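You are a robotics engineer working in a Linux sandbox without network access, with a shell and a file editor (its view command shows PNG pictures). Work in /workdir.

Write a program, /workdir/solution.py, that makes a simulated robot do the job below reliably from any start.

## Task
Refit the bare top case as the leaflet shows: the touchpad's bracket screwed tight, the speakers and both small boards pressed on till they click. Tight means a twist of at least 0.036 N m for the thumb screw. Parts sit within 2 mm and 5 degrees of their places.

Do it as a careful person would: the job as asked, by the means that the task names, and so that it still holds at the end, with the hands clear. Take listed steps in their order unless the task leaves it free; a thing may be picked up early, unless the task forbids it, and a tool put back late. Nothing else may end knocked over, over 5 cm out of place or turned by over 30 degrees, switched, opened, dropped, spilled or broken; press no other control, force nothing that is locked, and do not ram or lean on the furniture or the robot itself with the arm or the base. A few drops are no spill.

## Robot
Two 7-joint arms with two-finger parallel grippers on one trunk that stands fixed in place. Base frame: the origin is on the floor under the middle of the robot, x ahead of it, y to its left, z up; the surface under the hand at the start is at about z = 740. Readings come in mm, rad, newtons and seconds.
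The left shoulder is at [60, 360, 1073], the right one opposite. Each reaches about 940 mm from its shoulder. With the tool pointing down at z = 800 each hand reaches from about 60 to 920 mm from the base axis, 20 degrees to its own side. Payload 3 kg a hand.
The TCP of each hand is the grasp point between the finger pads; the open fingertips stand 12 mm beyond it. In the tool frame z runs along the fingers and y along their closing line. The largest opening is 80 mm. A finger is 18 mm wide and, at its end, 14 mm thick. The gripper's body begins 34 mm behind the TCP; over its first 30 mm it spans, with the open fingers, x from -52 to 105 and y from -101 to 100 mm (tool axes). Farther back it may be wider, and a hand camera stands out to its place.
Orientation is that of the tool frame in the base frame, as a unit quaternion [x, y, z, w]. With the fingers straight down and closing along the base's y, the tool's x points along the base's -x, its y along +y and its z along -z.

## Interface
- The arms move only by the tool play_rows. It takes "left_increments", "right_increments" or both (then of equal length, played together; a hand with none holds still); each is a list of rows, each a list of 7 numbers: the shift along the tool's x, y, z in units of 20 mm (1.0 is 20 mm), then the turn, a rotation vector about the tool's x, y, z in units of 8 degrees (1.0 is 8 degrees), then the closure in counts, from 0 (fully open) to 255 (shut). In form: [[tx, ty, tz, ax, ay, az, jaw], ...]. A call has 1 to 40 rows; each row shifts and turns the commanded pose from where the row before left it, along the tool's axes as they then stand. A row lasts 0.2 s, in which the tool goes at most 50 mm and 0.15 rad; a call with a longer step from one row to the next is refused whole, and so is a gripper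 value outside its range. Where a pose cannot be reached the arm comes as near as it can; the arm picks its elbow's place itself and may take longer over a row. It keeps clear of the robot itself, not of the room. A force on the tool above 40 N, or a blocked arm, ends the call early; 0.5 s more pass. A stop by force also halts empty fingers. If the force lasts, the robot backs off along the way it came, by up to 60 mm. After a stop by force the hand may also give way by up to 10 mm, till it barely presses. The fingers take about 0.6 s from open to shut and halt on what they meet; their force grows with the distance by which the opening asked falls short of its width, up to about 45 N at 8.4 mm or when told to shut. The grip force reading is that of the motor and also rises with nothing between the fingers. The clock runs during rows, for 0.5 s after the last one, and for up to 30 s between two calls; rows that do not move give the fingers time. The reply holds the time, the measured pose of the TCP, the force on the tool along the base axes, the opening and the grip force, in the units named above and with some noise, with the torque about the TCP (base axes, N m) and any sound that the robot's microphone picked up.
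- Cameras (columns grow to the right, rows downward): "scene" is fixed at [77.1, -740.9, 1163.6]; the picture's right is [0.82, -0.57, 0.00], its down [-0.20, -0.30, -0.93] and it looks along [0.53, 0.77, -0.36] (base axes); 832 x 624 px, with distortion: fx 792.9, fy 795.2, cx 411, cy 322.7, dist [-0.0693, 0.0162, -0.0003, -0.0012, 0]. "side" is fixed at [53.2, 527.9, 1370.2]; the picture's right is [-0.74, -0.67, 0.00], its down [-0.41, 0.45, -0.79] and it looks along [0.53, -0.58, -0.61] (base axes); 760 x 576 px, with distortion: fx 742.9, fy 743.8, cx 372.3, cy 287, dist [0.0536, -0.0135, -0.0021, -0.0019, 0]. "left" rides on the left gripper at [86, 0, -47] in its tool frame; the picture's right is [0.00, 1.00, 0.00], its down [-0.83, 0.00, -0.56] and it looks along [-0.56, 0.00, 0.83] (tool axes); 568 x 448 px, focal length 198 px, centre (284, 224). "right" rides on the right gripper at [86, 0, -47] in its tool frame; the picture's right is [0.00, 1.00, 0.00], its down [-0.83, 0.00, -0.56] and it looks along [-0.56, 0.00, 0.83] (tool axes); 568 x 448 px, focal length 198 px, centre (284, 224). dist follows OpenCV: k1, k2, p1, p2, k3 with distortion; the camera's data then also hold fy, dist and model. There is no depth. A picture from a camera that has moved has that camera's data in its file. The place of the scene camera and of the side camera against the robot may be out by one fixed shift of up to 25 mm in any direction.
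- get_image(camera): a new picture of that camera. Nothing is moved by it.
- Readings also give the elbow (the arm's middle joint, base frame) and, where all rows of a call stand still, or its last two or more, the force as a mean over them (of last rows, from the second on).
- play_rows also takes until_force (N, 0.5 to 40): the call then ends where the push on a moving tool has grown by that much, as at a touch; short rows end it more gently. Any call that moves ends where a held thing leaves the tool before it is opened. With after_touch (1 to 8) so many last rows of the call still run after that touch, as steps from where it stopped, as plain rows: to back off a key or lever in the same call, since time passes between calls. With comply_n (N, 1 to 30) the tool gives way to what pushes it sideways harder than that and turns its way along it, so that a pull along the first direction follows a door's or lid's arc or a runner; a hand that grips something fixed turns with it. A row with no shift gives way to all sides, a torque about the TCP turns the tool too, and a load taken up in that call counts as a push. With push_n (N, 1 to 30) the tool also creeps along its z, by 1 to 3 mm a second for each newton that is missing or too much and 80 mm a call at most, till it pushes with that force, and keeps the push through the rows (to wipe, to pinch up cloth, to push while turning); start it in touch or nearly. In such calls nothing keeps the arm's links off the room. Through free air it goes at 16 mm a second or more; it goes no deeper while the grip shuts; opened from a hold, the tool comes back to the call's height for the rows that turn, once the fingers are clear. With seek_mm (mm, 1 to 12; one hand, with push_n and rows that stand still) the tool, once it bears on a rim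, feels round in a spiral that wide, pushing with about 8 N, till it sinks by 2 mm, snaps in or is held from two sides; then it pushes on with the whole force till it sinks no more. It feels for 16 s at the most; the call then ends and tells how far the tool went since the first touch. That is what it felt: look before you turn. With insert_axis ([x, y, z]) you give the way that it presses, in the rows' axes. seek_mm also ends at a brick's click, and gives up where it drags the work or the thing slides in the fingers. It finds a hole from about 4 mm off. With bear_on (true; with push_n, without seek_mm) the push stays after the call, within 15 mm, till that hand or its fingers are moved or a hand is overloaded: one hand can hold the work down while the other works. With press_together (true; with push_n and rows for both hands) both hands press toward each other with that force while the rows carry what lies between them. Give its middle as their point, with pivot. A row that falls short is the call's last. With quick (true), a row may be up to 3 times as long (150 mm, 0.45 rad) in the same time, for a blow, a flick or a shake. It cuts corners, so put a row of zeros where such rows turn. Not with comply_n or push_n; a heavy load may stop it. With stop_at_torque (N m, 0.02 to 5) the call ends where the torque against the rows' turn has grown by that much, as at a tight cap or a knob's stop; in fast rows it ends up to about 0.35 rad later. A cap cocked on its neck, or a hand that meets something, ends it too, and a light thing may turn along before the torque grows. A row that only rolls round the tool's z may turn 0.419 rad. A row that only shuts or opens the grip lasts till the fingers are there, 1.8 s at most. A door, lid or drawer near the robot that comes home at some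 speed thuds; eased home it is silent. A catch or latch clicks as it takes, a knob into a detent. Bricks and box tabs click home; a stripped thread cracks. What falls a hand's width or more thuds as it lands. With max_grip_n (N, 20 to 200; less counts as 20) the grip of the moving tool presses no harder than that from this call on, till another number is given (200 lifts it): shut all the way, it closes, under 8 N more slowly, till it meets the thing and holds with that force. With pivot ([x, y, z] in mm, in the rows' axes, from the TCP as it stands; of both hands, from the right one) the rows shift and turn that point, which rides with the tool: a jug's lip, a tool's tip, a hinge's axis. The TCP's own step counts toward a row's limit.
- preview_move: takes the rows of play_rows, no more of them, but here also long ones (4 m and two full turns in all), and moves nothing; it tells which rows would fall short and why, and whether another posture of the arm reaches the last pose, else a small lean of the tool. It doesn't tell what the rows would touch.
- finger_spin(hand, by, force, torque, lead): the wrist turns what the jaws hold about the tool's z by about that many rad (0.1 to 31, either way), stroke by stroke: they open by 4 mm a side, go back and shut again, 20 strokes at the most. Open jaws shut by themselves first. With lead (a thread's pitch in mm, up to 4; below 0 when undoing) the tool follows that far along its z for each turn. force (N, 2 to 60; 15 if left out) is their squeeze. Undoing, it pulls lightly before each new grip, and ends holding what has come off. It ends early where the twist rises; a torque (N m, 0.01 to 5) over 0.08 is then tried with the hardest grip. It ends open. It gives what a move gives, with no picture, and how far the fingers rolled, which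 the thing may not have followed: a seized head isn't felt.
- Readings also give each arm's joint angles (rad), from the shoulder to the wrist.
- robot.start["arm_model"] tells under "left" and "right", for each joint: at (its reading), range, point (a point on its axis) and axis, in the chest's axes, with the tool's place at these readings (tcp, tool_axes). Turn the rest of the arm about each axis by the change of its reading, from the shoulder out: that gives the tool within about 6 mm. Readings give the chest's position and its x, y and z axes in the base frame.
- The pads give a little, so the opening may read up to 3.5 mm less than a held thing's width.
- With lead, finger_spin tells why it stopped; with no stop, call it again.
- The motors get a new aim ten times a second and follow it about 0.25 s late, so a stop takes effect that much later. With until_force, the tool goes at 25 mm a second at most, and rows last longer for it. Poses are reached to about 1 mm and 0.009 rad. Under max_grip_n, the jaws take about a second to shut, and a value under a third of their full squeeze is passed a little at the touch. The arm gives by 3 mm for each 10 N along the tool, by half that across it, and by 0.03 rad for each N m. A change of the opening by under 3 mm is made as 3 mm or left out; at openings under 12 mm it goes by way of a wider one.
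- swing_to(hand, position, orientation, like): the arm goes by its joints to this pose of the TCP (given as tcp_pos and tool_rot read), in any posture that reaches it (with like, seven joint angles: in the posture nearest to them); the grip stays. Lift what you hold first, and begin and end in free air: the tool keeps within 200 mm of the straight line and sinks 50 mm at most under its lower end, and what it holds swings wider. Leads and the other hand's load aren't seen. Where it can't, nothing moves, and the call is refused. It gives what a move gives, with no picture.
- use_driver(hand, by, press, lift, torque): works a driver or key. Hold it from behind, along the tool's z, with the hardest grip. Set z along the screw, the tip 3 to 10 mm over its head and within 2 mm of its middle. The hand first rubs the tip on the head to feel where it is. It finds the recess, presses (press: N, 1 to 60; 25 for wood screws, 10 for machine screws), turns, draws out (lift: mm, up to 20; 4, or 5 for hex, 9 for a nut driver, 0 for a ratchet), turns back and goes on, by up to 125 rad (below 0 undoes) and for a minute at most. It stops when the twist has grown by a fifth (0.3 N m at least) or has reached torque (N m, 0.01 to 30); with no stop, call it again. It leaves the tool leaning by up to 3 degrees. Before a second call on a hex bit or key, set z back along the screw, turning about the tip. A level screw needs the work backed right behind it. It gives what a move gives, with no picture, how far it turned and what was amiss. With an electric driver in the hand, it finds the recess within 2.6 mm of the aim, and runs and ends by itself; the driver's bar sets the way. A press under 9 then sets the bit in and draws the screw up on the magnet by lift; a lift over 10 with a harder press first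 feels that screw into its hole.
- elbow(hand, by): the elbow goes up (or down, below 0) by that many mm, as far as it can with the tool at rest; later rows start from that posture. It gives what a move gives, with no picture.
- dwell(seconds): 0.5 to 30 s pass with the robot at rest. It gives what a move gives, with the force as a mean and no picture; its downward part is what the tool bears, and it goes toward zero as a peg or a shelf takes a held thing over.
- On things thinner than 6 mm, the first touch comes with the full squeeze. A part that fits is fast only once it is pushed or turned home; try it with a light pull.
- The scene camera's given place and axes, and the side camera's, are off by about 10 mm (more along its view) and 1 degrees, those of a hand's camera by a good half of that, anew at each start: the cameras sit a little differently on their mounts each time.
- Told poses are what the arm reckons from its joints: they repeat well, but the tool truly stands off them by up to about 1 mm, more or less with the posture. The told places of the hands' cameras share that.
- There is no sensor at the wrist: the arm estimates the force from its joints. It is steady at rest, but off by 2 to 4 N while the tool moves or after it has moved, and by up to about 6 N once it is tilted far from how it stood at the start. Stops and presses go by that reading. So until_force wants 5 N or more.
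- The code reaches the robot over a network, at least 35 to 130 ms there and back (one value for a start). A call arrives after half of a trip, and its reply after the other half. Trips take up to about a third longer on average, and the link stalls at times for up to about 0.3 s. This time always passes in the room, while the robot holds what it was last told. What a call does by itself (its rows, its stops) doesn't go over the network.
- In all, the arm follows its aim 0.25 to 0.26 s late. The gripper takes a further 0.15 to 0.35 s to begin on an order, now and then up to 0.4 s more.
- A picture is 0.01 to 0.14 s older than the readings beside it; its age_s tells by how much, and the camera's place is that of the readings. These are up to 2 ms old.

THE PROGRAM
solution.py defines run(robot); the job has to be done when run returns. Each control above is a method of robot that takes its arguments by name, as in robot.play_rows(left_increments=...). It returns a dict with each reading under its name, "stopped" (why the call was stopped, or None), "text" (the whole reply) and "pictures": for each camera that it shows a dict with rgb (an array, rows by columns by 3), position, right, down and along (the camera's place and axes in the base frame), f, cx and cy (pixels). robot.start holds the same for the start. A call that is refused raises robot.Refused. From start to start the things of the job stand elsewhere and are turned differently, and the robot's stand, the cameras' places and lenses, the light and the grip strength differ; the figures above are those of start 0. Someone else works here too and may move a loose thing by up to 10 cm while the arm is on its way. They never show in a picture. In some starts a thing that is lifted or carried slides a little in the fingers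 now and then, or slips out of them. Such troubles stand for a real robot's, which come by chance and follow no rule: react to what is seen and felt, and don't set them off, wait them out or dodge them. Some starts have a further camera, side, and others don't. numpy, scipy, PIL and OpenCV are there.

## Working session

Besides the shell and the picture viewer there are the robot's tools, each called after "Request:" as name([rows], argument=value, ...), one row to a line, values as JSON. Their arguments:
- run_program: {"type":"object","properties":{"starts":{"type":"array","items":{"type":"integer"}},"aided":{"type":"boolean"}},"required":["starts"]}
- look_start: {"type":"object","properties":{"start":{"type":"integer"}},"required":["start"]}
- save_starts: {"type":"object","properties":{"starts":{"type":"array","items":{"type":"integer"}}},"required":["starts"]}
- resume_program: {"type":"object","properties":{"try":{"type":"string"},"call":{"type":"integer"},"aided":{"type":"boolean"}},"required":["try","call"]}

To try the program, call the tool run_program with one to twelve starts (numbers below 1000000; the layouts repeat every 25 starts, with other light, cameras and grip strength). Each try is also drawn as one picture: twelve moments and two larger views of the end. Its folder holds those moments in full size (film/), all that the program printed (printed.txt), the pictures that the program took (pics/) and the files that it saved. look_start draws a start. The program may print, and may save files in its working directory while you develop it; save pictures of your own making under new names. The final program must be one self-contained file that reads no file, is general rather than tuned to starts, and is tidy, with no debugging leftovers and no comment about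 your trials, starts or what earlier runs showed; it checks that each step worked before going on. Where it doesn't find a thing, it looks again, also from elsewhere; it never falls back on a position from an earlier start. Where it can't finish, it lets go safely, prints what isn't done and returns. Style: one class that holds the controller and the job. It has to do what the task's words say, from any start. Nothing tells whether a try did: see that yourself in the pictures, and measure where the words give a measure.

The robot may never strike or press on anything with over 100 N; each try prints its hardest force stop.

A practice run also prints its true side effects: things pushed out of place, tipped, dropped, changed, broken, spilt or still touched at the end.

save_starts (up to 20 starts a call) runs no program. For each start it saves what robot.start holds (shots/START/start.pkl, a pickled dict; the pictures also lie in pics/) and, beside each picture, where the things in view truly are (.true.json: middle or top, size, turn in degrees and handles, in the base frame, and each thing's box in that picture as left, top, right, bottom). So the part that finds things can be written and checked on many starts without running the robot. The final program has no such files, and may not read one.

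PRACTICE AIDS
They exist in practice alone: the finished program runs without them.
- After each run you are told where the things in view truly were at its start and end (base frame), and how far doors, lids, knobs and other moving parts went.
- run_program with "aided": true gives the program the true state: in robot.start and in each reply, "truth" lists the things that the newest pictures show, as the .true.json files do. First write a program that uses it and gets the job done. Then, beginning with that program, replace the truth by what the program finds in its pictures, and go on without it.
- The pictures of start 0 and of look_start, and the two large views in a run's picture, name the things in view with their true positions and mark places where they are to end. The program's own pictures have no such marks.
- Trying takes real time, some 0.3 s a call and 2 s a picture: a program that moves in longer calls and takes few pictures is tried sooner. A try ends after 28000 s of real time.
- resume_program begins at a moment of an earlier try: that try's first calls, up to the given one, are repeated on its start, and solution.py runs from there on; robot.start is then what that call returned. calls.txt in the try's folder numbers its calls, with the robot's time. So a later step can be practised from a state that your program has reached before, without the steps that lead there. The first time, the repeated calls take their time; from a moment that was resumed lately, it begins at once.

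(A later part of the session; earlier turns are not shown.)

```bash
cd /workdir; sed -n 1,370p src/f_class.py
```

```text
# ---------------------------------------------------------------- the controller and the job

WIDE, HOVER = 80, 25
GENTLE, FIRM = 20, 200
ATTEMPTS = 12
QUICK_STROKES = 18
# Places of the left hand for looking the job board over, from far to near: x, y, z, yaw, lean.
LOOKOUTS = [(-40, 290, 150, 0, 15), (25, 250, 125, -70, 0), (-60, 20, 130, 0, 15), (-50, 0, 75, 0, 0), (-50, 0, 75, -120, 0)]


class Refit:
    """Drives both arms through the leaflet's steps. A mishap raises RuntimeError, and the step begins anew."""

    def __init__(self, robot):
        self.robot, self.reading = robot, robot.start
        self.shoulder = {hand: np.add(robot.start["chest position"], robot.start["arm_model"][hand]["point"][0])
                         for hand in SIDE}
        self.aim = {hand: self.told(hand) for hand in SIDE}
        self.opening = dict.fromkeys(SIDE, WIDE)
        self.mount = {}
        self.case = self.leaflet = self.held = None
        self.things, self.spots = [], []
        self.surveys = self.clicks = 0

    # ------------------------------------------------------------ the job

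    def run(self):
        before, after = ([(name, partial(self.install, kind, level(*seat))) for name, kind, seat in parts]
                         for parts in (STEPS_BEFORE_SCREWS, STEPS_AFTER_SCREWS))
        screws = [(f"thumb screw {number}", partial(self.fasten, level(*hole, SCREW_STARTED)))
                  for number, hole in enumerate(HOLES, 1)]
        steps = [("finding the case", self.get_ready)] + before + screws + after
        while steps and self.persist(*steps[0]):
            steps.pop(0)
        self.persist("clearing the hands", self.retire)
        print("Not done: " + ", ".join(name for name, _ in steps) if steps else "The top case is refitted.")

    def persist(self, name, step):
        """Try a step until it says that it is done."""
        for _ in range(ATTEMPTS):
            try:
                self.let_go()
                if step():
                    return True
            except (RuntimeError, self.robot.Refused) as mishap:
                print(f"{name}: {mishap}")
        return False

    def get_ready(self):
        self.find_case()
        self.survey()
        self.find_screws()
        return True

    def retire(self):
        for hand in SIDE if self.case is not None else ():
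            self.cross(hand, self.parking(hand))
        return True

    def install(self, kind, seat):
        """Put a part on its seat, and press it on if it is one that clicks."""
        part = self.part_for(kind, seat)
        self.make_room(part, seat)
        grips = part_grips(kind)
        plan = self.plan(part, grips, [(self.case @ seat, 0)])
        self.examine(part, plan and plan.hand)
        if kind.clicks or not self.sits(part, seat):
            plan = self.plan(part, grips, [(self.case @ seat, 0)])
            if not plan:
                self.set_aside(part)
                return False
            self.pick(part, plan)
            self.press_home(seat)
            self.release()
            self.examine(part, plan.hand)
        part.done = self.sits(part, seat)
        if not part.done:
            raise RuntimeError("it does not sit in its place")
        return True

    def press_home(self, seat):
        hand, kind, clicks = self.held.hand, self.held.kind, self.clicks
        travel = 3.5 if kind.clicks else 1.8
        self.line_up(seat)
        self.feel(hand, (0, 0, -kind.depth - 6))
        if self.height_over(seat) > travel:
            self.push(hand, 10)
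        if self.height_over(seat) > travel:
            self.push(hand, 10, seek_mm=2.5)
        if self.height_over(seat) > travel:
            raise RuntimeError("it does not go down onto its seat")
        for force in (16, 26, 35):
            if kind.clicks and self.clicks == clicks:
                self.feel(hand, (0, 0, -16), force, speed=1.2)
        if kind.clicks and self.clicks == clicks and self.height_over(seat) > 0.8:
            raise RuntimeError("it does not click")

    def sits(self, part, seat):
        error = inverse(self.case @ seat) @ part.pose
        turned = wrapped(heading(error), 180 if part.kind.symmetric else 360)
        return apart(error, np.eye(4)) < 1.8 and abs(error[2, 3]) < 1.7 and abs(turned) < 3.5 and tilt(error) < 4.5

    def fasten(self, hole):
        """Start a screw in a hole and turn it tight."""
        screw = self.screw_for(hole)
        if not screw.started:
            self.make_room(screw, hole)
            self.examine(screw)
            plan = posture(screw.pose) == UPRIGHT and self.plan(screw, driving_grips(), [(self.case @ hole, 0)])
            if not plan:
                self.set_aside(screw)
                return False
            self.pick(screw, plan)
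            self.line_up(hole)
            self.feel(plan.hand, (0, 0, -8), speed=1.5)
            self.run_down()
        tight = self.tighten(screw)
        height = self.head_height(screw.hand, hole)
        screw.started = height < SCREW_STARTED - 1
        screw.done = tight and height < SCREW_TIGHT + 1
        if not screw.done:
            raise RuntimeError("it is not tight yet" if screw.started else "its thread has not taken")
        screw.pose = raised(self.case @ hole, SCREW_TIGHT - SCREW_STARTED)
        return True

    def run_down(self):
        """Turn the held screw most of its way in, by quarter turns that keep the fingers off the pins."""
        screw, hand = self.held, self.held.hand
        axis, self.held = self.aim[hand], None
        screw.pose, screw.axis = self.told(hand) @ inverse(screw.grip.tool), axis
        self.play(hand, [(axis @ level(0, 0, 0, angle), 0) for angle in (22.5, 45)])
        for stroke in range(QUICK_STROKES):
            back = [(axis @ level(0, 0, stroke / 8, angle), 14.5) for angle in np.linspace(45, -45, 5)]
            forth = [(axis @ level(0, 0, (stroke + step / 4) / 8, 22.5 * step - 45), 0) for step in range(5)]
            self.play(hand, back + forth)
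            if not self.holds(hand, screw.grip):
                raise RuntimeError("the screw has left its hole")
        screw.started = True

    def tighten(self, screw):
        """Turn a started screw on until it takes the twist; tells whether it did."""
        hand, start = screw.hand, screw.axis @ level(0, 0, 2.4, -43)
        if np.linalg.norm(self.aim[hand][:3, 3] - start[:3, 3]) > 5:
            self.opening[hand] = 15
            self.travel(hand, raised(start, HOVER))
        self.jaws(hand, 15)
        for _ in range(8):
            self.move(hand, start, speed=8)
            self.note(self.robot.finger_spin(hand=hand, by=1.5, force=15, torque=0.055, lead=0.5))
            self.aim[hand], self.opening[hand] = self.told(hand), max(15, self.width(hand))
            tight = "rose to the torque" in self.reading["text"]
            if tight or "hold nothing" in self.reading["text"]:
                break
        self.withdraw(hand)
        return tight

    # ------------------------------------------------------------ making room

    def make_room(self, newcomer, seat):
        """Set aside what lies on a seat or where the fingers will be."""
        room = Record(pose=self.case @ seat, form=newcomer.form)
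        for thing in self.loose():
            for _ in range(4):
                footprint = moved(thing.pose, underside(thing.form)) * (1, 1, 0) + (0, 0, room.pose[2, 3])
                if thing is not newcomer and clearance([room], footprint) < 23:
                    self.examine(thing)
                    self.set_aside(thing)

    def set_aside(self, thing):
        """Bring a thing to the free strip that both hands reach; a screw is stood upright on the way if it can be."""
        if thing.form is not SCREW:
            ways = [(part_grips(thing.kind), UPRIGHT)]
        else:
            angle = posture(thing.pose)
            ways = [(head_grips(angle), angle)]
            if angle == LEANING:
                ways.insert(0, (head_grips(angle, squarely=True), UPRIGHT))
            elif angle != UPRIGHT and (plan := self.plan(thing, shank_grips(angle))):
                self.pick(thing, plan)
                self.hand_over()
                return self.put_down()
        for grips, angle in ways:
            if plan := self.plan(thing, grips, self.free_places(thing, angle)):
                self.pick(thing, plan)
                return self.set_down(plan.target)
        if thing.form is not SCREW:
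            raise RuntimeError("no grip reaches the part")
        self.sweep(thing)

    def hand_over(self):
        """Pass a screw that is held by its shank to the other hand, which takes it by its head."""
        screw, giver = self.held, self.held.hand
        taker, grasp = OTHER[giver], driving_grips()[0]
        for angle, height in ((60, 40), (60, 60), (LYING, 105)):
            x, _, z = moved(self.case, (-150, 0, height))
            place = level(x, 0, z, 90 * SIDE[taker]) @ tipped(angle)
            points = moved(place, np.vstack([moved(each.tool, hand_points(0, 24)) for each in (screw.grip, grasp)]))
            if clearance(self.obstacles(), points) > 25:
                break
        self.travel(giver, place @ screw.grip.tool)
        meeting = self.told(giver) @ inverse(screw.grip.tool) @ grasp.tool
        self.opening[taker] = 24
        self.cross(taker, meeting @ level(0, 0, -60))
        self.settle(taker, meeting @ level(0, 0, -10))
        self.feel(taker, 10 * meeting[:3, 2])
        self.jaws(taker, 0, max_grip_n=GENTLE)
        if self.holds(taker, grasp):
            screw.hand, screw.grip, screw.angle = taker, grasp, UPRIGHT
        empty = OTHER[screw.hand]
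        self.jaws(empty, 20)
        self.move(empty, shifted(self.aim[empty], (0, 60 * SIDE[empty], 0)), speed=15)

    def sweep(self, screw):
        """Push a screw that no grip reaches to a more open or a nearer place."""
        obstacles, middle, options = self.obstacles(screw), screw.pose[:3, 3], []
        ground, tools = surface(self.floors(), middle[:2]), pushers()
        for hand, direction in product(SIDE, range(0, 360, 15)):
            frame = level(*middle, direction)
            starts = frame @ tools
            costs = self.effort(hand, starts, (0, 0), obstacles)
            for distance in (15, 30, 45):
                shift = distance * frame[:3, 0]
                lane = moved(frame, cloud(range(3, distance), (-3, 3), [0]))[:, :2]
                before, after = (max(0, self.wrist(hand, pose(at, pointing(0)))[0] - 690) for at in (middle, middle + shift))
                if surface(obstacles, lane).max() > ground + 1 or after > before:
                    break
                costs = np.maximum(costs, self.effort(hand, shifted(starts, shift), (0, 0), obstacles))
                uneven = np.abs(surface(obstacles, grid(around(shifted(frame, shift * 0.8), 24), 2)) - ground) > 1
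                total = costs + distance / 30 + 20 * uneven.mean() + after / 4 + tools[:, 2, 3] / 3 + np.abs(tools[:, 1, 3]) / 5
                options.append((total.min(), hand, starts[total.argmin()], shift))
        cost, hand, start, shift = min(options, key=lambda option: option[0], default=[np.inf] * 4)
        if cost == np.inf:
            raise RuntimeError("the fingers cannot get at the screw")
        self.opening[hand] = 0
        self.travel(hand, raised(start, HOVER))
        self.come_down(hand, start)
        self.feel(hand, shift, 10)
        screw.pose = shifted(screw.pose, shift * 0.8)
        self.move(hand, shifted(self.aim[hand], -4 * shift / np.linalg.norm(shift)), speed=4)
        self.withdraw(hand)

    def free_places(self, thing, angle):
        """Poses, each with a cost, at which a thing tipped by an angle can rest on the strip before the case."""
        height = MAT + (SCREW_HEIGHT[angle] if thing.form is SCREW else 0)
        places = [level(x, y, height, yaw) @ tipped(angle)
                  for x, y, yaw in product((-175, -150), range(-180, 181, 30), range(-180, 180, 30))]
        points = carried(places, underside(thing.form))
        gaps = clearance(self.obstacles(thing)[1:], moved(self.case, points * (1, 1, 0) + (0, 0, MAT)))
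        options = []
        for place, gap, nearest in zip(places, gaps, points[..., 0].min(1)):
            if gap > 8 and nearest > -198:
                turned = 0 if thing.form is SCREW else abs(heading(place)) / 30
                options.append((self.case @ place, (40 - gap) / 5 + abs((self.case @ place)[1, 3]) / 100 + turned))
        return sorted(options, key=lambda option: option[1])[:72]

    # ------------------------------------------------------------ finding things

    def find_case(self):
        for place in ((420, 200, 1000), (480, 280, 1040), None):
            fits = [fit(CASE, guess, [view], (20, 20, 10, 1.5, 1.5, 5), (6, 4, 3, 2, 1.5))
                    for view in map(self.look, SIDE)
                    for guess in search(CASE, (BENCH_HEIGHT - BENCH, 0.5), [view], (350, 950, -400, 400), range(0, 360, 4), 4, 3)]
            found, support = best_of(fits)
            if support > 0.5:
                self.case = level(*found[:2, 3], BENCH_HEIGHT - BENCH, heading(found))
                return
            for hand in SIDE if place else ():
                self.move(hand, pose(np.multiply(place, (1, SIDE[hand], 1)), pointing(0)))
        raise RuntimeError("the case is not in sight")

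    def survey(self):
        """Look the job board over with both hands, each time from other places, and note what lies where."""
        ahead, inward, lower, swing = [(0, 0, 0, 0), (50, -50, 30, -30), (-70, 60, 40, 20)][self.surveys % 3]
        self.surveys += 1
        views = []
        for hand, side in SIDE.items():
            own, self.opening[hand] = [], WIDE
            for x, y, z, yaw, lean in LOOKOUTS:
                place = pose((x + ahead, side * (y - inward * (y > 100)), max(z - lower, 65)), pointing(side * (yaw + swing), lean))
                self.travel(hand, self.within_reach(hand, self.case @ place))
                own.append(self.look(hand))
            if hand not in self.mount:
                mount, case, support = calibrate(own, self.case)
                if support < 0.6:
                    raise RuntimeError(f"the {hand} camera does not show the case clearly")
                self.mount[hand], self.case = mount, case
            views += [mounted(view, self.mount[hand]) for view in own]
        self.find_leaflet(views)
        self.things = [thing for thing in self.things if thing.done or thing.form is SCREW]
        area = np.repeat(self.case[:2, 3], 2) + (-250, 220, -430, 430)
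        for kind in (BRACKET, TOUCHPAD, SPEAKER, SPEAKER, PORT_BOARD, BAR, POWER_BOARD):
            if sum(thing.kind is kind for thing in self.things) < 1 + (kind is SPEAKER):
                found, support = find_part(kind, views, area, self.case[2, 3], self.things)
                if support > 0.5:
                    self.add(kind, found)
        self.spots = self.screw_spots(views, area, 10)

    def find_leaflet(self, views):
        area = np.repeat(self.case[:2, 3], 2) + (155, 280, -200, 200)
        fits = [fit(LEAFLET, guess, views, (9, 9, 1, 0.1, 0.1, 3), (8, 6, 4, 2, 1.5))
                for guess in search(LEAFLET, (self.case[2, 3] + BENCH, 0), views, area, range(-20, 21), 3, 8)]
        found, support = best_of(each for each in fits if each[0][0, 3] > area[0])
        if support > 0.5:
            self.leaflet = Record(pose=found, form=LEAFLET_ROOM)

    def screw_spots(self, views, area, count, searched=None):
        """Places in an area that may hold a screw and are not taken by a known thing, the likeliest first."""
        points = grid(area, 1.5)
        points = np.dstack([points, surface(self.floors(), points) + 6])
        darkness = dark_spots(views, points)
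        known = [thing for thing in self.obstacles(searched)[1:] if not any(thing is floor for floor in self.floors())]
        spots = [(points[i, j], darkness[i, j]) for i, j in peaks(darkness, 5, 80)
                 if clearance(known, points[None, i, j] - (0, 0, 5)) > 2.5][:2 * count]
        rated = [(spot, dark + fit_screw(nearest_views(views, spot), spot, self.floors())[1]) for spot, dark in spots]
        return [spot for spot, _ in sorted(rated, key=lambda item: -item[1])[:count]]

    def find_screws(self):
        """Look closely at the likely spots until all screws are known."""
        while self.spots and sum(thing.form is SCREW for thing in self.things) < len(HOLES):
            spot = pose(self.spots.pop(0))
            if all(apart(spot, thing.pose) > 9 for thing in self.things):
                with suppress(RuntimeError):
                    self.examine(self.add(THUMB_SCREW, spot))

    def add(self, kind, place):
        self.things.append(Record(kind=kind, form=kind.form, pose=place, hand=None, views=[], done=False, started=False))
        return self.things[-1]

    def loose(self, kind=None):
        return [thing for thing in self.things if not thing.done and (kind is None or thing.kind is kind)]

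    def part_for(self, kind, seat):
        """A loose part of a kind; of two, the one that lies farther to the seat's side."""
        if not self.loose(kind):
            self.survey()
        if not self.loose(kind):
            raise RuntimeError("the part is not in sight")
        return max(self.loose(kind), key=lambda part: part.pose[1, 3] * seat[1, 3])

    def screw_for(self, hole):
        """The loose screw that is nearest to a hole."""
        self.find_screws()
        if not self.loose(THUMB_SCREW):
            self.survey()
            self.find_screws()
        if not self.loose(THUMB_SCREW):
            raise RuntimeError("no screw is in sight")
        return min(self.loose(THUMB_SCREW), key=lambda screw: apart(screw.pose, self.case @ hole))

    def examine(self, thing, hand=None):
        """Measure a thing from close by. Follow it if it has been moved, and forget it if it is gone."""
        for _ in range(3):
            expected = thing.pose
            thing.hand, thing.views = self.close_views(hand, expected[:3, 3], 3 if thing.form is SCREW else 2)
            thing.pose, hand = self.recognise(thing), None
            if thing.pose is None:
                break
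            if apart(thing.pose, expected) < 20:
                return
        self.things = [other for other in self.things if other is not thing]
        raise RuntimeError("it is not where it was seen")

    def recognise(self, thing):
        """The pose of a thing in its views, at or near where it was; None if they do not show it."""
        others, area = [other for other in self.things if other is not thing], around(thing.pose, 130)
        if thing.form is SCREW:
            found, score = fit_screw(thing.views, thing.pose[:3, 3], self.floors())
            if score < 0.7:
                spots = self.screw_spots(thing.views, area, 2, thing)
                found, score = best_of([(found, score)] + [fit_screw(thing.views, spot, self.floors()) for spot in spots])
```

```bash
cd /workdir; sed -n 371,722p src/f_class.py; cat dev/harness.py; cat dev/lib.py dev/rep.py; cat dev/sh.sh
```

```text
            return found if score > 0.58 and all(apart(found, other.pose) > 7 for other in others) else None
        found, support = fit_part(thing.kind, thing.pose, thing.views, others)
        if support < 0.7:
            found, support = best_of([(found, support), find_part(thing.kind, thing.views, area, self.case[2, 3], others)])
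        return found if support > 0.55 else None

    def close_views(self, hand, point, count):
        """The hand that has looked at a point from several sides, and its views."""
        tools = [pose(point + (0, 0, height) - back * pointing(yaw)[:, 0], pointing(yaw))
                 for yaw, back, height in product(range(0, 360, 20), (45, 0, -45, -90, -130), (40, 65, 100))]
        rays = np.array([(tool @ CAMERA)[:3, 3] - point for tool in tools])
        distances = np.linalg.norm(rays, axis=1)
        costs = {each: self.effort(each, tools, (WIDE, WIDE), self.obstacles(), 20) + distances / 20 for each in SIDE}
        hand = hand or min(SIDE, key=lambda each: costs[each].min() + 0.5 * self.is_parked(each))
        costs, views, self.opening[hand] = costs[hand], [], WIDE
        if costs.min() == np.inf:
            raise RuntimeError("it lies out of reach")
        for _ in range(count):
            swings = np.array([self.yaw(hand, tool) for tool in tools]) - self.yaw(hand, self.aim[hand])
            best = np.argmin(costs + np.abs(swings) / 80)
            self.travel(hand, tools[best])
            views.append(self.look(hand))
            angles = np.degrees(np.arccos(np.clip(rays @ rays[best] / distances / distances[best], -1, 1)))
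            costs = costs + np.maximum(45 - angles, 0) / 5
        return hand, views

    def confirm(self, thing, view):
        """Refine a thing's pose with one more view, and make sure that it still lies there."""
        others = [other for other in self.things if other is not thing]
        spread = screw_spread(thing.pose) if thing.form is SCREW else (2, 2, 2, 0.3, 0.3, 2)
        found, _ = fit(thing.form, thing.pose, thing.views + [view], spread, (3, 2, 1.5, 1.5), others)
        if apart(found, thing.pose) > 3 or fit(thing.form, found, [view], [0.2] * 6, (1.5, 1.5), others)[1] < 0.3:
            raise RuntimeError("it has been moved")
        thing.pose = found

    def head_height(self, hand, hole):
        """How high a screw's head stands over the case's floor at a hole; infinite if none does."""
        _, views = self.close_views(hand, (self.case @ hole)[:3, 3], 2)
        self.refit_case(views)
        found, support = best_of(fit(SCREW_HEAD, raised(self.case @ hole, lift), views, (0.5, 0.5, 1, 0.1, 0.1, 0.1), (2, 1.5, 1.5))
                                 for lift in (-3, -2, -1, 0, 1))
        return (inverse(self.case) @ found)[2, 3] if support > 0.4 else np.inf

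    def refit_case(self, views):
        """Measure the case anew; what is fitted to it goes along."""
        found, support = fit(CASE, self.case, views, (1.5, 1.5, 0.6, 0.02, 0.02, 0.3), (4, 3, 2, 1.5, 1.5), self.things)
        if support < 0.45:
            raise RuntimeError("the case is not where it was")
        for thing in self.things:
            if thing.done:
                thing.pose = found @ inverse(self.case) @ thing.pose
        self.case = found

    def refit_grip(self, view):
        """Measure how the held thing sits in the fingers, where it may have slid."""
        thing, tool = self.held, self.told(self.held.hand)
        guess, axes = tool @ inverse(thing.grip.tool), np.abs(thing.grip.tool[:3, :3])
        found, support = fit(thing.form, guess, [view], np.r_[axes @ (0.3, 0.1, 0.8), 0.2, 0.2, 0.2], (3, 2, 1.5, 1.5))
        if thing.form is not SCREW:
            slid = fit(thing.form, guess, [view], np.r_[axes @ (3, 0.1, 3), axes @ (0.2, 5, 0.2)], (8, 6, 4, 3, 2, 1.5, 1.5))
            found, support = slid if slid[1] > support + 0.1 else (found, support)
        if support < 0.3 or thing.form is SCREW and np.linalg.norm((found - guess)[:3, 3]) > 2:
            raise RuntimeError("it has slid in the fingers")
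        thing.pose, thing.grip.tool = found, inverse(found) @ tool

    def look(self, hand):
        picture = self.robot.get_image(camera=hand)["pictures"][hand]
        return view_of(picture, self.told(hand)[:3, 3], self.width(hand), self.mount.get(hand, np.eye(4)))

    # ------------------------------------------------------------ planning

    def floors(self):
        """What a screw may rest on."""
        return [Record(pose=self.case, form=GROUND)] + [thing for thing in self.things if thing.done and thing.kind is BRACKET]

    def obstacles(self, but=None):
        """All that a hand may run into, the ground first."""
        leaflet = self.leaflet or Record(pose=self.case @ level(150, 0, BENCH), form=UNSEEN_LEAFLET_ROOM)
        fixed = [Record(pose=self.case, form=GROUND), Record(pose=self.case, form=FIXTURES), leaflet]
        return fixed + [thing for thing in self.things if thing is not but and thing is not self.held]

    def easy_yaw(self, hand, tool):
        """The yaw at which the wrist is in the middle of its range."""
        x, y, _ = tool[:3, 3] - self.shoulder[hand]
        return math.degrees(math.atan2(y, x)) - SIDE[hand] * min(45, 90 - tilt(tool[:3, :3] @ DOWN))

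    def yaw(self, hand, tool):
        easy = self.easy_yaw(hand, tool)
        return easy + wrapped(heading(tool[:3, :3] @ DOWN) - easy)

    def wrist(self, hand, tool):
        """How far the wrist is from the shoulder, and how far it is twisted from the middle of its range."""
        x, y, z = moved(inverse(tool), self.shoulder[hand]) + (0, 0, 207)
        return math.hypot(z, math.hypot(x, y) - 88), abs(wrapped(math.degrees(math.atan2(y, x)) + 45 * SIDE[hand]))

    def strain(self, hand, tool):
        """How awkward a pose is for an arm; infinite if it is out of reach."""
        stretch, twist = self.wrist(hand, tool)
        if stretch > 713 or twist > 157:
            return np.inf
        return twist / 200 + max(0, twist - 110) / 20 + max(0, stretch - 680) / 10 + tilt(tool[:3, :3] @ DOWN) / 8

    def within_reach(self, hand, tool):
        """A pose drawn toward the shoulder until the arm reaches it and the hand is clear of the room."""
        inward = (self.shoulder[hand] - tool[:3, 3]) * (1, 1, 0)
        tools = [shifted(tool, share * inward) for share in np.arange(0, 0.4, 0.02)]
        return tools[np.argmin(self.effort(hand, tools, (WIDE, WIDE), self.obstacles(), 20) + 0.3 * np.arange(len(tools)))]

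    def effort(self, hand, tools, jaws, obstacles, margin=6):
        """The cost of each tool pose, by its strain and by the room that the jaws have between two openings."""
        costs = np.array([self.strain(hand, tool) for tool in tools])
        able = np.isfinite(costs)
        if able.any():
            gaps = clearance(obstacles, carried(np.array(tools)[able], hand_points(*jaws)))
            costs[able] += np.where(gaps > margin / 6, np.maximum(margin - gaps, 0) / 2, np.inf)
        return costs

    def plan(self, thing, grips, targets=None):
        """The easiest hand and grip that take a thing to one of the targets (poses with costs), or None."""
        best, obstacles = None, self.obstacles(thing)
        for hand in SIDE:
            tools = [thing.pose @ each.spin @ each.tool for each in grips]
            costs = self.effort(hand, tools, (grips[0].width, grips[0].opening), obstacles)
            costs += np.array([each.cost for each in grips]) + (hand != thing.hand)
            for index in np.argsort(costs)[:3000 // len(targets or [None])]:
                if costs[index] < (best.cost if best else np.inf):
                    target, cost = (None, 0) if targets is None else self.best_target(hand, grips[index], targets, obstacles)
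                    if costs[index] + cost < (best.cost if best else np.inf):
                        best = Record(hand=hand, grip=grips[index], target=target, cost=costs[index] + cost)
        return best

    def best_target(self, hand, grasp, targets, obstacles):
        if not targets:
            return None, np.inf
        costs = self.effort(hand, [target @ grasp.tool for target, _ in targets], (grasp.width, grasp.opening), obstacles)
        costs += [cost for _, cost in targets]
        return targets[costs.argmin()][0], costs.min()

    # ------------------------------------------------------------ taking and leaving

    def pick(self, thing, plan):
        hand, grasp = plan.hand, Record(**vars(plan.grip))
        if thing.hand != hand:
            thing.hand, thing.views = self.close_views(hand, thing.pose[:3, 3], 2)
        self.opening[hand] = grasp.opening
        self.travel(hand, raised(thing.pose @ grasp.spin @ grasp.tool, HOVER))
        self.confirm(thing, self.look(hand))
        goal = thing.pose @ grasp.spin @ grasp.tool
        self.come_down(hand, goal @ level(grasp.entry, 0, 0))
        if grasp.entry:
            self.move(hand, self.aim[hand] @ level(-grasp.entry - 0.7, 0, 0), speed=1)
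        self.jaws(hand, 0, max_grip_n=GENTLE if thing.form is SCREW else FIRM)
        if not self.holds(hand, grasp):
            raise RuntimeError("the fingers have missed it")
        if not grasp.entry:
            grasp.tool = grasp.tool @ nudge(six_of(inverse(goal) @ self.told(hand)) * (1, 0, 1, 0, 1, 0))
        self.held, thing.grip = thing, grasp
        thing.angle = posture(thing.pose) if thing.form is SCREW else UPRIGHT
        self.lift(hand)

    def come_down(self, hand, goal):
        """Lower open fingers to a pose, making sure that nothing is in their way."""
        self.settle(hand, raised(goal, 10))
        for gain in (1, 0.5):
            rest = self.told(hand)[2, 3] - goal[2, 3]
            if rest > 0.6:
                self.feel(hand, (0, 0, -gain * rest))
        if self.told(hand)[2, 3] - goal[2, 3] > 1.5:
            raise RuntimeError("the fingers have met something")

    def lift(self, hand):
        """Raise the held thing, unless something holds it fast."""
        if self.feel(hand, (0, 0, 12), 15, speed=4):
            self.release()
            raise RuntimeError("it is held fast")
        self.move(hand, raised(self.aim[hand], HOVER - 12), speed=12)

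    def line_up(self, seat):
        """Bring the held thing just over its seat, by what the camera shows of both."""
        thing, hand = self.held, self.held.hand
        for height, approach in ((HOVER, self.travel), (thing.kind.depth + 3, partial(self.move, speed=8))):
            approach(hand, raised(self.case @ seat @ thing.grip.tool, height))
            view = self.look(hand)
            self.refit_grip(view)
            self.refit_case([view])
        self.settle(hand, raised(self.case @ seat @ thing.grip.tool, height), np.abs(thing.form.solids[:, 3]).max())

    def height_over(self, seat):
        return (self.told(self.held.hand) @ inverse(self.held.grip.tool))[2, 3] - (self.case @ seat)[2, 3]

    def set_down(self, target):
        hand, goal = self.held.hand, target @ self.held.grip.tool
        self.travel(hand, raised(goal, HOVER))
        self.move(hand, raised(goal, 6), speed=10)
        self.feel(hand, (0, 0, -11), speed=1.5)
        self.release()

    def put_down(self):
        """Set the held thing on the free strip, or else right below the hand."""
        thing, hand = self.held, self.held.hand
        target, cost = self.best_target(hand, thing.grip, self.free_places(thing, thing.angle), self.obstacles())
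        if cost < np.inf:
            return self.set_down(target)
        self.feel(hand, (0, 0, self.case[2, 3] + BENCH - self.told(hand)[2, 3]))
        self.release()

    def release(self):
        thing, hand, self.held = self.held, self.held.hand, None
        thing.pose = self.told(hand) @ inverse(thing.grip.tool)
        for opening in (thing.grip.width + 2, thing.grip.opening):
            self.jaws(hand, opening)
        self.withdraw(hand)

    def withdraw(self, hand):
        self.resume(hand)
        self.move(hand, raised(self.aim[hand], HOVER), speed=10)

    def let_go(self):
        """Leave both hands empty and above the work."""
        for hand in SIDE if self.case is not None else ():
            is_low = self.told(hand)[2, 3] < self.case[2, 3] + 32
            if self.held and self.held.hand == hand:
                if is_low:
                    self.lift(hand)
                self.put_down()
            elif is_low:
                self.jaws(hand, min(max(self.opening[hand], self.width(hand) + 7), WIDE))
                self.withdraw(hand)

    # ------------------------------------------------------------ moving

    def parking(self, hand):
        return pose((400, 430 * SIDE[hand], 980), pointing(-20 * SIDE[hand]))

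    def is_parked(self, hand):
        return apart(self.aim[hand], self.parking(hand)) < 20

    def travel(self, hand, goal):
        """Take a hand to a pose, with the other one out of its way."""
        if not self.is_parked(OTHER[hand]):
            self.cross(OTHER[hand], self.parking(OTHER[hand]))
        self.cross(hand, goal)

    def cross(self, hand, goal):
        """Take a hand to a pose by the lowest way that is clear."""
        start, obstacles = self.aim[hand], self.obstacles()
        points = hand_points(*sorted((self.width(hand), max(self.opening[hand], self.width(hand)))))
        laden = self.held and self.held.hand == hand
        if laden:
            points = np.vstack([points, moved(inverse(self.held.grip.tool), underside(self.held.form))])
        routes = [[start, goal]]
        for back, height in product((0, 90), (50, 70, 100, 150, 200)):
            a, b = (raised(end, max(0, self.case[2, 3] + height - end[2, 3])) for end in (start, goal))
            routes.append([start, a, shifted(a, (-back, 0, 0)), shifted(b, (-back, 0, 0)), b, goal])
        wanted, tried = min(20, clearance(obstacles, carried([start, goal], points)).min() - 1), []
        for route in routes:
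            tools = [tool for a, b in zip(route, route[1:]) for tool in self.path(hand, a, b, 15)]
            tried.append((route, clearance(obstacles, carried(tools, points)).min()))
            if tried[-1][1] >= wanted:
                break
        route, _ = best_of(tried)
        self.move(hand, *[b for a, b in zip(route, route[1:]) if not np.allclose(a, b)], goal, speed=30 if laden else 45)
        self.resume(hand)

    def path(self, hand, start, goal, speed):
        """Poses from one to another, a row apart, that keep the wrist within its range and end gently."""
        ends = []
        for tool in (start, goal):
            yaw = self.yaw(hand, tool)
            ends.append(np.r_[tool[:3, 3], yaw, six_of(pose(rotation=turn(0, 0, -yaw) @ tool[:3, :3] @ DOWN))[3:]])
        change = ends[1] - ends[0]
        rows = max(np.linalg.norm(change[:3]) / speed, np.linalg.norm(change[3:]) / 7.8)
        count = math.ceil(rows - 0.3)
        shares = np.minimum(np.arange(1, count + 2) / (count + 0.3), 1)
        return [pose(at[:3], turn(0, 0, at[3]) @ turn(*at[4:]) @ DOWN) for at in ends[0] + np.outer(shares, change)]

    def move(self, hand, *goals, speed=45, **options):
        tools = [tool for a, b in zip((self.aim[hand], *goals), goals) for tool in self.path(hand, a, b, speed)]
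        if self.play(hand, [(tool, self.opening[hand]) for tool in tools], **options) and not options:
            raise RuntimeError(f"the {hand} arm was stopped: {self.reading['stopped']}")

    def settle(self, hand, goal, lever=0):
        """Go to a pose and correct what the arm falls short; with a lever, also its turn about the vertical."""
        self.move(hand, goal, speed=10)
        for gain in (0.8, 0.4):
            aim, told = self.aim[hand], self.told(hand)
            shift, swing = goal[:3, 3] - told[:3, 3], (lever > 0) * heading(goal @ inverse(told))
            if np.linalg.norm(shift * (1, 1, 0.4)) > 0.4 or lever * math.radians(abs(swing)) > 0.4:
                self.move(hand, pose(aim[:3, 3] + gain * shift, turn(0, 0, gain * swing) @ aim[:3, :3]), speed=10)

    def feel(self, hand, shift, force=6, speed=2.5):
        """Shift a hand until the force on it has grown by so much; tells whether it did."""
        start, direction = self.aim[hand], np.divide(shift, np.linalg.norm(shift))
        self.move(hand, shifted(start, shift), speed=speed, until_force=force)
        if self.reading["stopped"]:
            self.aim[hand] = shifted(start, direction * (direction @ (self.told(hand) - start)[:3, 3]))
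        return bool(self.reading["stopped"])

    def push(self, hand, force, **options):
        self.play(hand, [(self.aim[hand], self.opening[hand])] * 8, push_n=force, insert_axis=list(-self.aim[hand][2, :3]), **options)
        self.aim[hand] = pose(self.told(hand)[:3, 3], self.aim[hand][:3, :3])

    def jaws(self, hand, opening, **options):
        self.play(hand, [(self.aim[hand], opening)] * 3, **options)

    def resume(self, hand):
        """Go on from where a hand is, if that is clearly not where it was sent."""
        aim, told = self.aim[hand], self.told(hand)
        error = six_of(inverse(aim) @ told)
        if np.linalg.norm(error[3:]) > 1.5:
            self.aim[hand] = told
        elif np.linalg.norm(error[:3]) > 1.5:
            self.aim[hand] = pose(told[:3, 3], aim[:3, :3])

    def play(self, hand, steps, **options):
        """Play a row for each pose and opening; tells whether the robot stopped early."""
        for first in range(0, len(steps), 40):
            rows, aim = [], self.aim[hand]
            for tool, opening in steps[first:first + 40]:
                step = six_of(inverse(aim) @ tool) / (20, 20, 20, 8, 8, 8)
                rows.append(step.round(6).tolist() + [round(255 * (1 - opening / WIDE))])
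                aim = tool
            self.note(self.robot.play_rows(**{f"{hand}_increments": rows}, **options))
            self.aim[hand], self.opening[hand] = self.told(hand) if self.reading["stopped"] else aim, opening
            self.check_load()
            if self.reading["stopped"]:
                return True
        return False

    def check_load(self):
        thing = self.held
        if thing and not self.holds(thing.hand, thing.grip):
            below = self.told(thing.hand) @ inverse(thing.grip.tool)
            self.held, thing.pose = None, level(*below[:2, 3], self.case[2, 3], heading(below))
            raise RuntimeError("it has slipped out of the fingers")

    def note(self, reading):
        self.reading = reading
        self.clicks += reading["text"].count("snap")

    def holds(self, hand, grasp):
        return 0.75 * grasp.width - 1 < self.width(hand) < grasp.width + 2.5

    def width(self, hand):
        return self.reading[f"{hand}_grip_width"]

    def told(self, hand):
        return pose(self.reading[f"{hand}_tcp_pos"], Rotation.from_quat(self.reading[f"{hand}_tool_rot"]).as_matrix())


def run(robot):
    Refit(robot).run()


# ================================================================ development harness
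import pickle as _pk, time as _time, traceback as _tb, inspect as _insp
np.set_printoptions(suppress=True, linewidth=200, precision=2)
_LOG = open(globals().get('_LOGNAME', 'log.txt'), 'w', buffering=1)
_KN = {id(TOUCHPAD): 'touchpad', id(BRACKET): 'bracket', id(SPEAKER): 'speaker', id(POWER_BOARD): 'power', id(PORT_BOARD): 'port', id(BAR): 'bar', id(THUMB_SCREW): 'screw'}
_FN = {id(k.form): _KN[id(k)] for k in (TOUCHPAD, BRACKET, SPEAKER, POWER_BOARD, PORT_BOARD, BAR, THUMB_SCREW)}
_FN.update({id(CASE): 'CASE', id(SCREW_HEAD): 'HEAD', id(LEAFLET): 'LEAFLET'})
_S = Record(depth=0, job=None, quiet=0)
def _log(*a): print('%6.1f' % (_S.job.reading['t'] if _S.job else 0), ' ' * _S.depth + ' '.join(map(str, a)), file=_LOG)
def _fmt(x):
    if isinstance(x, np.ndarray) and x.shape == (4, 4):
        c = _S.job.case if _S.job and _S.job.case is not None and x[2, 3] > 500 and x is not _S.job.case else np.eye(4)
        T = inverse(c) @ x
        if tilt(T) > 100 and x[2, 3] > 759: T = pose(T[:3, 3], T[:3, :3] @ DOWN)
        return '<%.1f %.1f %.1f y%.1f t%.1f>' % (*T[:3, 3], heading(T), tilt(T))
    if isinstance(x, np.ndarray): return str(x) if x.size < 8 else 'arr'
    if isinstance(x, float): return '%.2f' % x
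    if isinstance(x, Record):
        if hasattr(x, 'kind'): return _KN[id(x.kind)] + (_fmt(x.pose) if x.pose is not None else '?')
        if id(x) in _KN: return _KN[id(x)]
        if id(x) in _FN: return _FN[id(x)]
        if hasattr(x, 'grip'): return 'plan(%s c%.1f w%s %s)' % (x.hand, x.cost, x.grip.width, _fmt(x.target))
        return '.'
    if isinstance(x, (list, tuple)): return '[%s]' % (' '.join(map(_fmt, x)) if len(x) < 4 else len(x))
    return 'f' if callable(x) else str(x)
def _wrap(name, f, method=True, quiet=False, enter=True):
    def g(*a, **k):
        if _S.quiet: return f(*a, **k)
        head = name + ' ' + ' '.join(_fmt(x) for x in a[method:])
        if enter: _log(head)
        _S.depth += 1; _S.quiet += quiet; t0 = _time.process_time()
        try: r = f(*a, **k)
        except Exception as e:
            _S.depth -= 1; _S.quiet -= quiet; _log(name, '!!', repr(e)); raise
        _S.depth -= 1; _S.quiet -= quiet; dt = _time.process_time() - t0
        if r is not None or not enter: _log(name if enter else head, '->', _fmt(r), '(%.0fs)' % dt if quiet and dt > 2 else '')
        return r
    return g
for _n in 'persist install press_home fasten run_down tighten make_room set_aside hand_over sweep find_case survey find_leaflet examine recognise confirm head_height refit_case refit_grip pick come_down lift line_up set_down put_down release settle push'.split():
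    if hasattr(Refit, _n): setattr(Refit, _n, _wrap(_n, getattr(Refit, _n)))
for _n in 'plan screw_spots sits height_over'.split():
    if hasattr(Refit, _n): setattr(Refit, _n, _wrap(_n, getattr(Refit, _n), quiet=True, enter=False))
for _n in 'fit fit_part find_part fit_screw calibrate'.split():
    globals()[_n] = _wrap(_n, globals()[_n], False, True, False)

class _Proxy:
    def __init__(self, robot):
        self.r, self.start, self.Refused, self.n = robot, robot.start, robot.Refused, 0
        self.f = open('rec.pkl', 'wb') if not hasattr(robot, 'replay') else None
        self.save('start', {}, robot.start)
    def save(self, name, k, r):
        if self.f:
            r = dict(r)
            if 'pictures' in r: r['pictures'] = {c: {**p, 'rgb': None} for c, p in r['pictures'].items()}
            _pk.dump((name, k, r), self.f); self.f.flush()
    def __getattr__(self, name):
        def call(**k):
            self.n += 1
            try: r = getattr(self.r, name)(**k)
            except self.Refused as e:
                self.save(name, k, {'refused': str(e)}); _log('#%d' % self.n, name, 'REFUSED', e); raise
            self.save(name, k, r)
            if name == 'get_image': _log('#%d' % self.n, 'image', k['camera'])
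            else:
                h = k.get('hand') or ('left' if 'left_increments' in k else 'right')
                T = pose(r[h + '_tcp_pos'], Rotation.from_quat(r[h + '_tool_rot']).as_matrix()); c = _S.job.case
                T = pose((T if c is None else inverse(c) @ T)[:3, 3], T[:3, :3] @ DOWN)
                extra = [l for l in r['text'].split('\n') if l.startswith(('heard', 'stopped', 'note')) or name != 'play_rows' and ':' in l and not l.startswith(('left', 'right', 't:', 'chest'))]
                extra = ' | '.join(extra).replace("the force on the tool changed by as much as was asked; the commanded pose now lies on the row's line, as far along as the tool got", 'FORCE')
                _log('#%d' % self.n, h[0], len(k.get(h + '_increments', [])) or name, '<%.1f %.1f %.1f y%.1f t%.1f>' % (*T[:3, 3], heading(T), tilt(T)), 'w', r[h + '_grip_width'], 'F', r[h + '_ft_force'],
                     ' '.join('%s=%s' % (a, b) for a, b in k.items() if not a.endswith(('increments', 'axis', 'hand'))), extra[:400])
            return r
        return call

def run(robot):
    _S.job = Refit(_Proxy(robot))
    try: _S.job.run()
    except Exception:
        _log(_tb.format_exc()); print(_tb.format_exc()[-700:])
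    print('t', _S.job.reading['t'], 'clicks', _S.job.clicks, 'cpu', round(_time.process_time()))
import pickle,glob,json,sys,time,os
for f in ('a_geometry','b_shapes','c_models','d_vision','e_grips','f_class'): exec(open(f'/workdir/src/{f}.py').read())
np.set_printoptions(suppress=True,linewidth=200,precision=2)
def load(f,mount=np.eye(4)):
    d=pickle.load(open(f,'rb')); h=list(d['pictures'])[0]; p=d['pictures'][h]
    v=view_of(p,d['told'][:3,3],d['width'],d.get('mount',mount)); v.hand=h; v.name=f.split('/')[-1][:-4]; v.rgb=p['rgb']; v.truth=d.get('truth'); return v
def things(s):
    L={}
    for f in sorted(glob.glob(f'/workdir/shots/{s%25}/pics/*.true.json')):
        for x in json.load(open(f))['things']: L[x['name'],tuple(x['centre'])]=x
    return list(L.values())
def casec(s):
    b=[x for x in things(s) if x['name']=='steel bracket'][0]['centre']; return level(b[0]+45,b[1]-250,752.)
def overlay(v,form,T,s=4,m=12,blockers=(),txt=''):
    P,u,n=visible(v,form,inverse(v.camera)@T,blockers)
    if len(u)<3: return np.zeros((0,0,3),np.uint8)
    a=np.clip(u.min(0)-m,0,[567,447]).astype(int); b=np.clip(u.max(0)+m,0,[567,447]).astype(int)
    if s<0: s=max(1,min(8,int(-s/max(b-a))))
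    im=cv2.resize(v.rgb[a[1]:b[1],a[0]:b[0],::-1],None,fx=s,fy=s,interpolation=cv2.INTER_CUBIC)
    for q in u-a: cv2.circle(im,(int(round((q[0]+.5)*s-.5)),int(round((q[1]+.5)*s-.5))),1,(0,255,255),-1)
    im=im[::-1,::-1].copy(); cv2.putText(im,txt or v.name,(3,14),0,0.5,(0,0,255),1); return im
def tile(ims,out='/workdir/pics/a.png',W=1990):
    rows=[];cur=[];w=0
    for i in ims:
        if i.size==0: continue
        i=i[:,:W]
        if w+i.shape[1]>W: rows.append(cur);cur=[];w=0
        cur.append(i);w+=i.shape[1]
    rows.append(cur); R=[]
    for r in rows:
        H=max(i.shape[0] for i in r); x=np.hstack([cv2.copyMakeBorder(i,0,H-i.shape[0],0,0,0) for i in r]); R.append(cv2.copyMakeBorder(x,0,2,0,W-x.shape[1],0))
    cv2.imwrite(out,np.vstack(R))
"""replay a recorded run; hook(n, job) is called before call n"""
from lib import *
import re
def record(run):
    out=[]
    if not os.path.exists(f'/workdir/runs/{run}/rec.pkl'): return out
    f=open(f'/workdir/runs/{run}/rec.pkl','rb')
    while True:
        try: out.append(pickle.load(f))
        except Exception: break
    return out
def toldof(r,h): return pose(r[h+'_tcp_pos'],Rotation.from_quat(r[h+'_tool_rot']).as_matrix())
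class Run:
    def __init__(s,run):
        s.R=record(run); s.name=run; s.start=int(run.split('start')[1]); s.mount={}; s.case=None; s.dir=d=f'/workdir/runs/{run}/'
        pngs=sorted([f for f in os.listdir(d+'pics') if f.endswith('.png') and not f.startswith('000_')],key=lambda f:int(f.split('_')[0])); s.im={}; w={'l':80,'r':80}
        s.lines=open(d+'log.txt').read().split('\n')
        for l in s.lines:
            if m:=re.search(r'#(\d+) ([lr]) .* w ([\d.]+) F',l): w[m[2]]=float(m[3])
            if m:=re.search(r'#(\d+) image (\w+)',l): f=pngs[len(s.im)]; assert m[2] in f; s.im[int(m[1])]=(m[2],d+'pics/'+f,w[m[2][0]])
        fn=d+'cal.pkl'
        if os.path.exists(fn): s.mount,s.case=pickle.load(open(fn,'rb'))
        else:
            mount={}; C=[]
            for h in SIDE:
                m,c,sup=calibrate([s.view(i) for i in s.im if i>2 and s.im[i][0]==h][:5],casec(s.start)); mount[h]=m; C.append(c)
            s.mount,s.case=mount,dict(zip(SIDE,C)); pickle.dump((s.mount,s.case),open(fn,'wb'))
    def picture(s,n):
        h,f,w=s.im[n]; p=dict(s.R[n][2]['pictures'][h]) if s.R else json.load(open(f[:-3]+'json')); p['rgb']=cv2.imread(f)[...,::-1].copy(); return p
    def view(s,n):
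        h,f,w=s.im[n]; p=s.picture(n); Rm=np.c_[p['right'],p['down'],p['along']]; tcp=np.array(p['position'])-Rm@CAMERA[:3,:3].T@CAMERA[:3,3]
        if s.R:
            k=n
            while h+'_tcp_pos' not in s.R[k][2]: k-=1
            tcp=np.array(s.R[k][2][h+'_tcp_pos'])
        v=view_of(p,tcp,w,s.mount.get(h,np.eye(4))); v.hand=h; v.name=f'{s.name[:3]}/{s.start}#{n}'; v.rgb=p['rgb']; v.tool=v.told@inverse(CAMERA); return v
    def truth(s,n,name='thumb screw'):
        t=s.R and s.R[n][2].get('truth') or []; t=t['things'] if isinstance(t,dict) else t
        return [x for x in t if x['name']==name]
def crop(v,P,r=16,s=300,txt=''):
    q=moved(inverse(v.camera),P); u=project(v,q); k=r*v.focal/q[2]
    M=np.array([[-s/(2*k),0,s/2+u[0]*s/(2*k)],[0,-s/(2*k),s/2+u[1]*s/(2*k)]])
    im=cv2.warpAffine(v.rgb[...,::-1].copy(),M,(s,s),flags=cv2.INTER_CUBIC); im=(255*(im/255.)**0.7).astype(np.uint8); cv2.putText(im,txt or v.name,(3,14),0,0.5,(0,0,255),1); v.M=M; return im
def draw(im,v,form,T,col=(0,255,255)):
    P,u,n=visible(v,form,inverse(v.camera)@T)
    for q in u@v.M[:,:2].T+v.M[:,2]: cv2.circle(im,(int(round(q[0])),int(round(q[1]))),1,col,-1)
    return im
#!/bin/bash
# sh.sh run from to [pattern to drop]
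awk -v a=$2 -v b=$3 '$1>=a && $1<=b' /workdir/runs/$1/log.txt | grep -v -E "${4:-^$}" | sed -e 's/\[\. \. \.\]//; s/\[\.\]//g; s/until_force/uf/; s/stopped in row/stop/; s/  */ /3g' | cut -c1-${5:-165}
```

```bash
cd /workdir; ls runs | tail -15; ls dev; ls shots | tr '\n' ' '; cat dev/t15.py; cat dev/t20.py
```

```text
015_start6
015_start7
015_start9
016_start100
016_start101
016_start104
016_start108
016_start110
016_start112
016_start115
016_start116
016_start118
016_start119
016_start122
016_start124
ba.pkl
ba.py
ba2.pkl
ba2.py
base.py
cal.pkl
core.py
dims.py
ds.pkl
ds.py
e1.py
e2.py
e3.py
e4.py
e5.py
e6.py
e7.py
e8.py
e9.py
geo.py
harness.py
ik.py
lib.py
lib_old.py
mk7.py
models.py
mont.py
ns.py
ns0.pkl
ns1.pkl
ns_ev.py
rect.py
rep.py
sh.sh
show.py
show2.py
t1.py
t10.py
t11.py
t12.py
t13.py
t14.py
t15.py
t16.py
t17.py
t18.py
t19.py
t2.py
t20.py
t21.py
t3.py
t4.py
t5.py
t6.py
t7.py
t8.py
t9.py
v1.py
0 1 10 11 12 13 14 15 16 17 18 19 2 20 21 22 23 24 25 26 3 4 5 6 7 8 9 from t11 import *
def mk(s):
    st=pickle.load(open(f'/workdir/shots/{s}/start.pkl','rb')); r=Refit(Record(start=st)); r.case=casec(s); TT=things(s)
    for t in TT:
        if t['name'] in N:
            k=N[t['name']]; r.add(k,level(*t['centre'][:2],t['foot_top_z'][0] if not t['tilt'] else t['centre'][2]-7.5,t['yaw']+90))
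        if t['name']=='thumb screw':
            a={45:46}.get(t['tilt'],t['tilt']); g=surface(r.floors(),np.array(t['centre'][:2],float))
            r.add(THUMB_SCREW,level(*t['centre'][:2],g+SCREW_HEIGHT[a],t['yaw'])@tipped(a))
    r.leaflet=Record(pose=r.case@level(185,0,BENCH),form=LEAFLET_ROOM)
    return r
def d(r,p,T):
    if not p: return 'NONE'
    G=T.pose@p.grip.spin@p.grip.tool
    return f"{p.hand[0]}{p.cost:.0f}/L{tilt(G[:3,:3]@DOWN):.0f}"
def go(r,part,seat):
    o=''
    for _ in range(3):
        p=r.plan(part,part_grips(part.kind),[(r.case@seat,0)])
        if p: part.pose=r.case@seat; part.done=True; return o+d(r,p,part)
        p=r.plan(part,part_grips(part.kind),r.free_places(part,0)); o+='>'+d(r,p,part)+'>'
        if not p: return o
        part.pose=p.target
    return o+'FAIL'
def aside(r,sc):
    a=posture(sc.pose)
    if a in(90,180) and (p:=r.plan(sc,shank_grips(a))): o='H'+d(r,p,sc); sc.pose=r.free_places(sc,0)[0][0]; return o
    if a==46 and (p:=r.plan(sc,head_grips(a,True),r.free_places(sc,0))): o='U'+d(r,p,sc); sc.pose=p.target; return o
    p=r.plan(sc,head_grips(a),r.free_places(sc,a)); o='A'+d(r,p,sc)
    sc.pose=p.target if p else r.free_places(sc,a)[0][0]
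    return o
if __name__=='__main__':
  for s in map(int,sys.argv[1:]):
    r=mk(s); o=[]; t0=time.time()
    for sc in r.loose(THUMB_SCREW):
        x,y=(inverse(r.case)@sc.pose)[:2,3]
        if -105<x<5 and abs(y)<89: o.append(aside(r,sc))
    for n,k,seat in STEPS_BEFORE_SCREWS: o.append(n[:2]+':'+go(r,r.part_for(k,level(*seat)),level(*seat)))
    for h in HOLES:
        hole=level(*h,SCREW_STARTED); sc=r.screw_for(hole); t='S:'
        for _ in range(4):
            p=posture(sc.pose)==0 and r.plan(sc,driving_grips(),[(r.case@hole,0)])
            if p: t+=d(r,p,sc); break
            t+=aside(r,sc)+'>'
        else: t+='FAIL'
        sc.pose=r.case@hole; sc.done=True; o.append(t)
    for n,k,seat in STEPS_AFTER_SCREWS: o.append(n[:3]+':'+go(r,r.part_for(k,level(*seat)),level(*seat)))
    print(s,' '.join(o),round(time.time()-t0),flush=True)
from rep import *
def around_time(R,t0,t1):
    return [int(m[2]) for l in R.lines if (m:=re.match(r' *([\d.]+) +#(\d+) image',l)) and t0<=float(m[1])<=t1]
if __name__=='__main__':
    R=Run(sys.argv[1]); ims=[]
    for a in sys.argv[2:]:
        t0,t1,x,y,z,r=map(float,a.split(','))
        for n in around_time(R,t0,t1):
            v=R.view(n); ims.append(crop(v,moved(R.case[v.hand],(x,y,z)),r,330))
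    tile(ims,W=1980)
```

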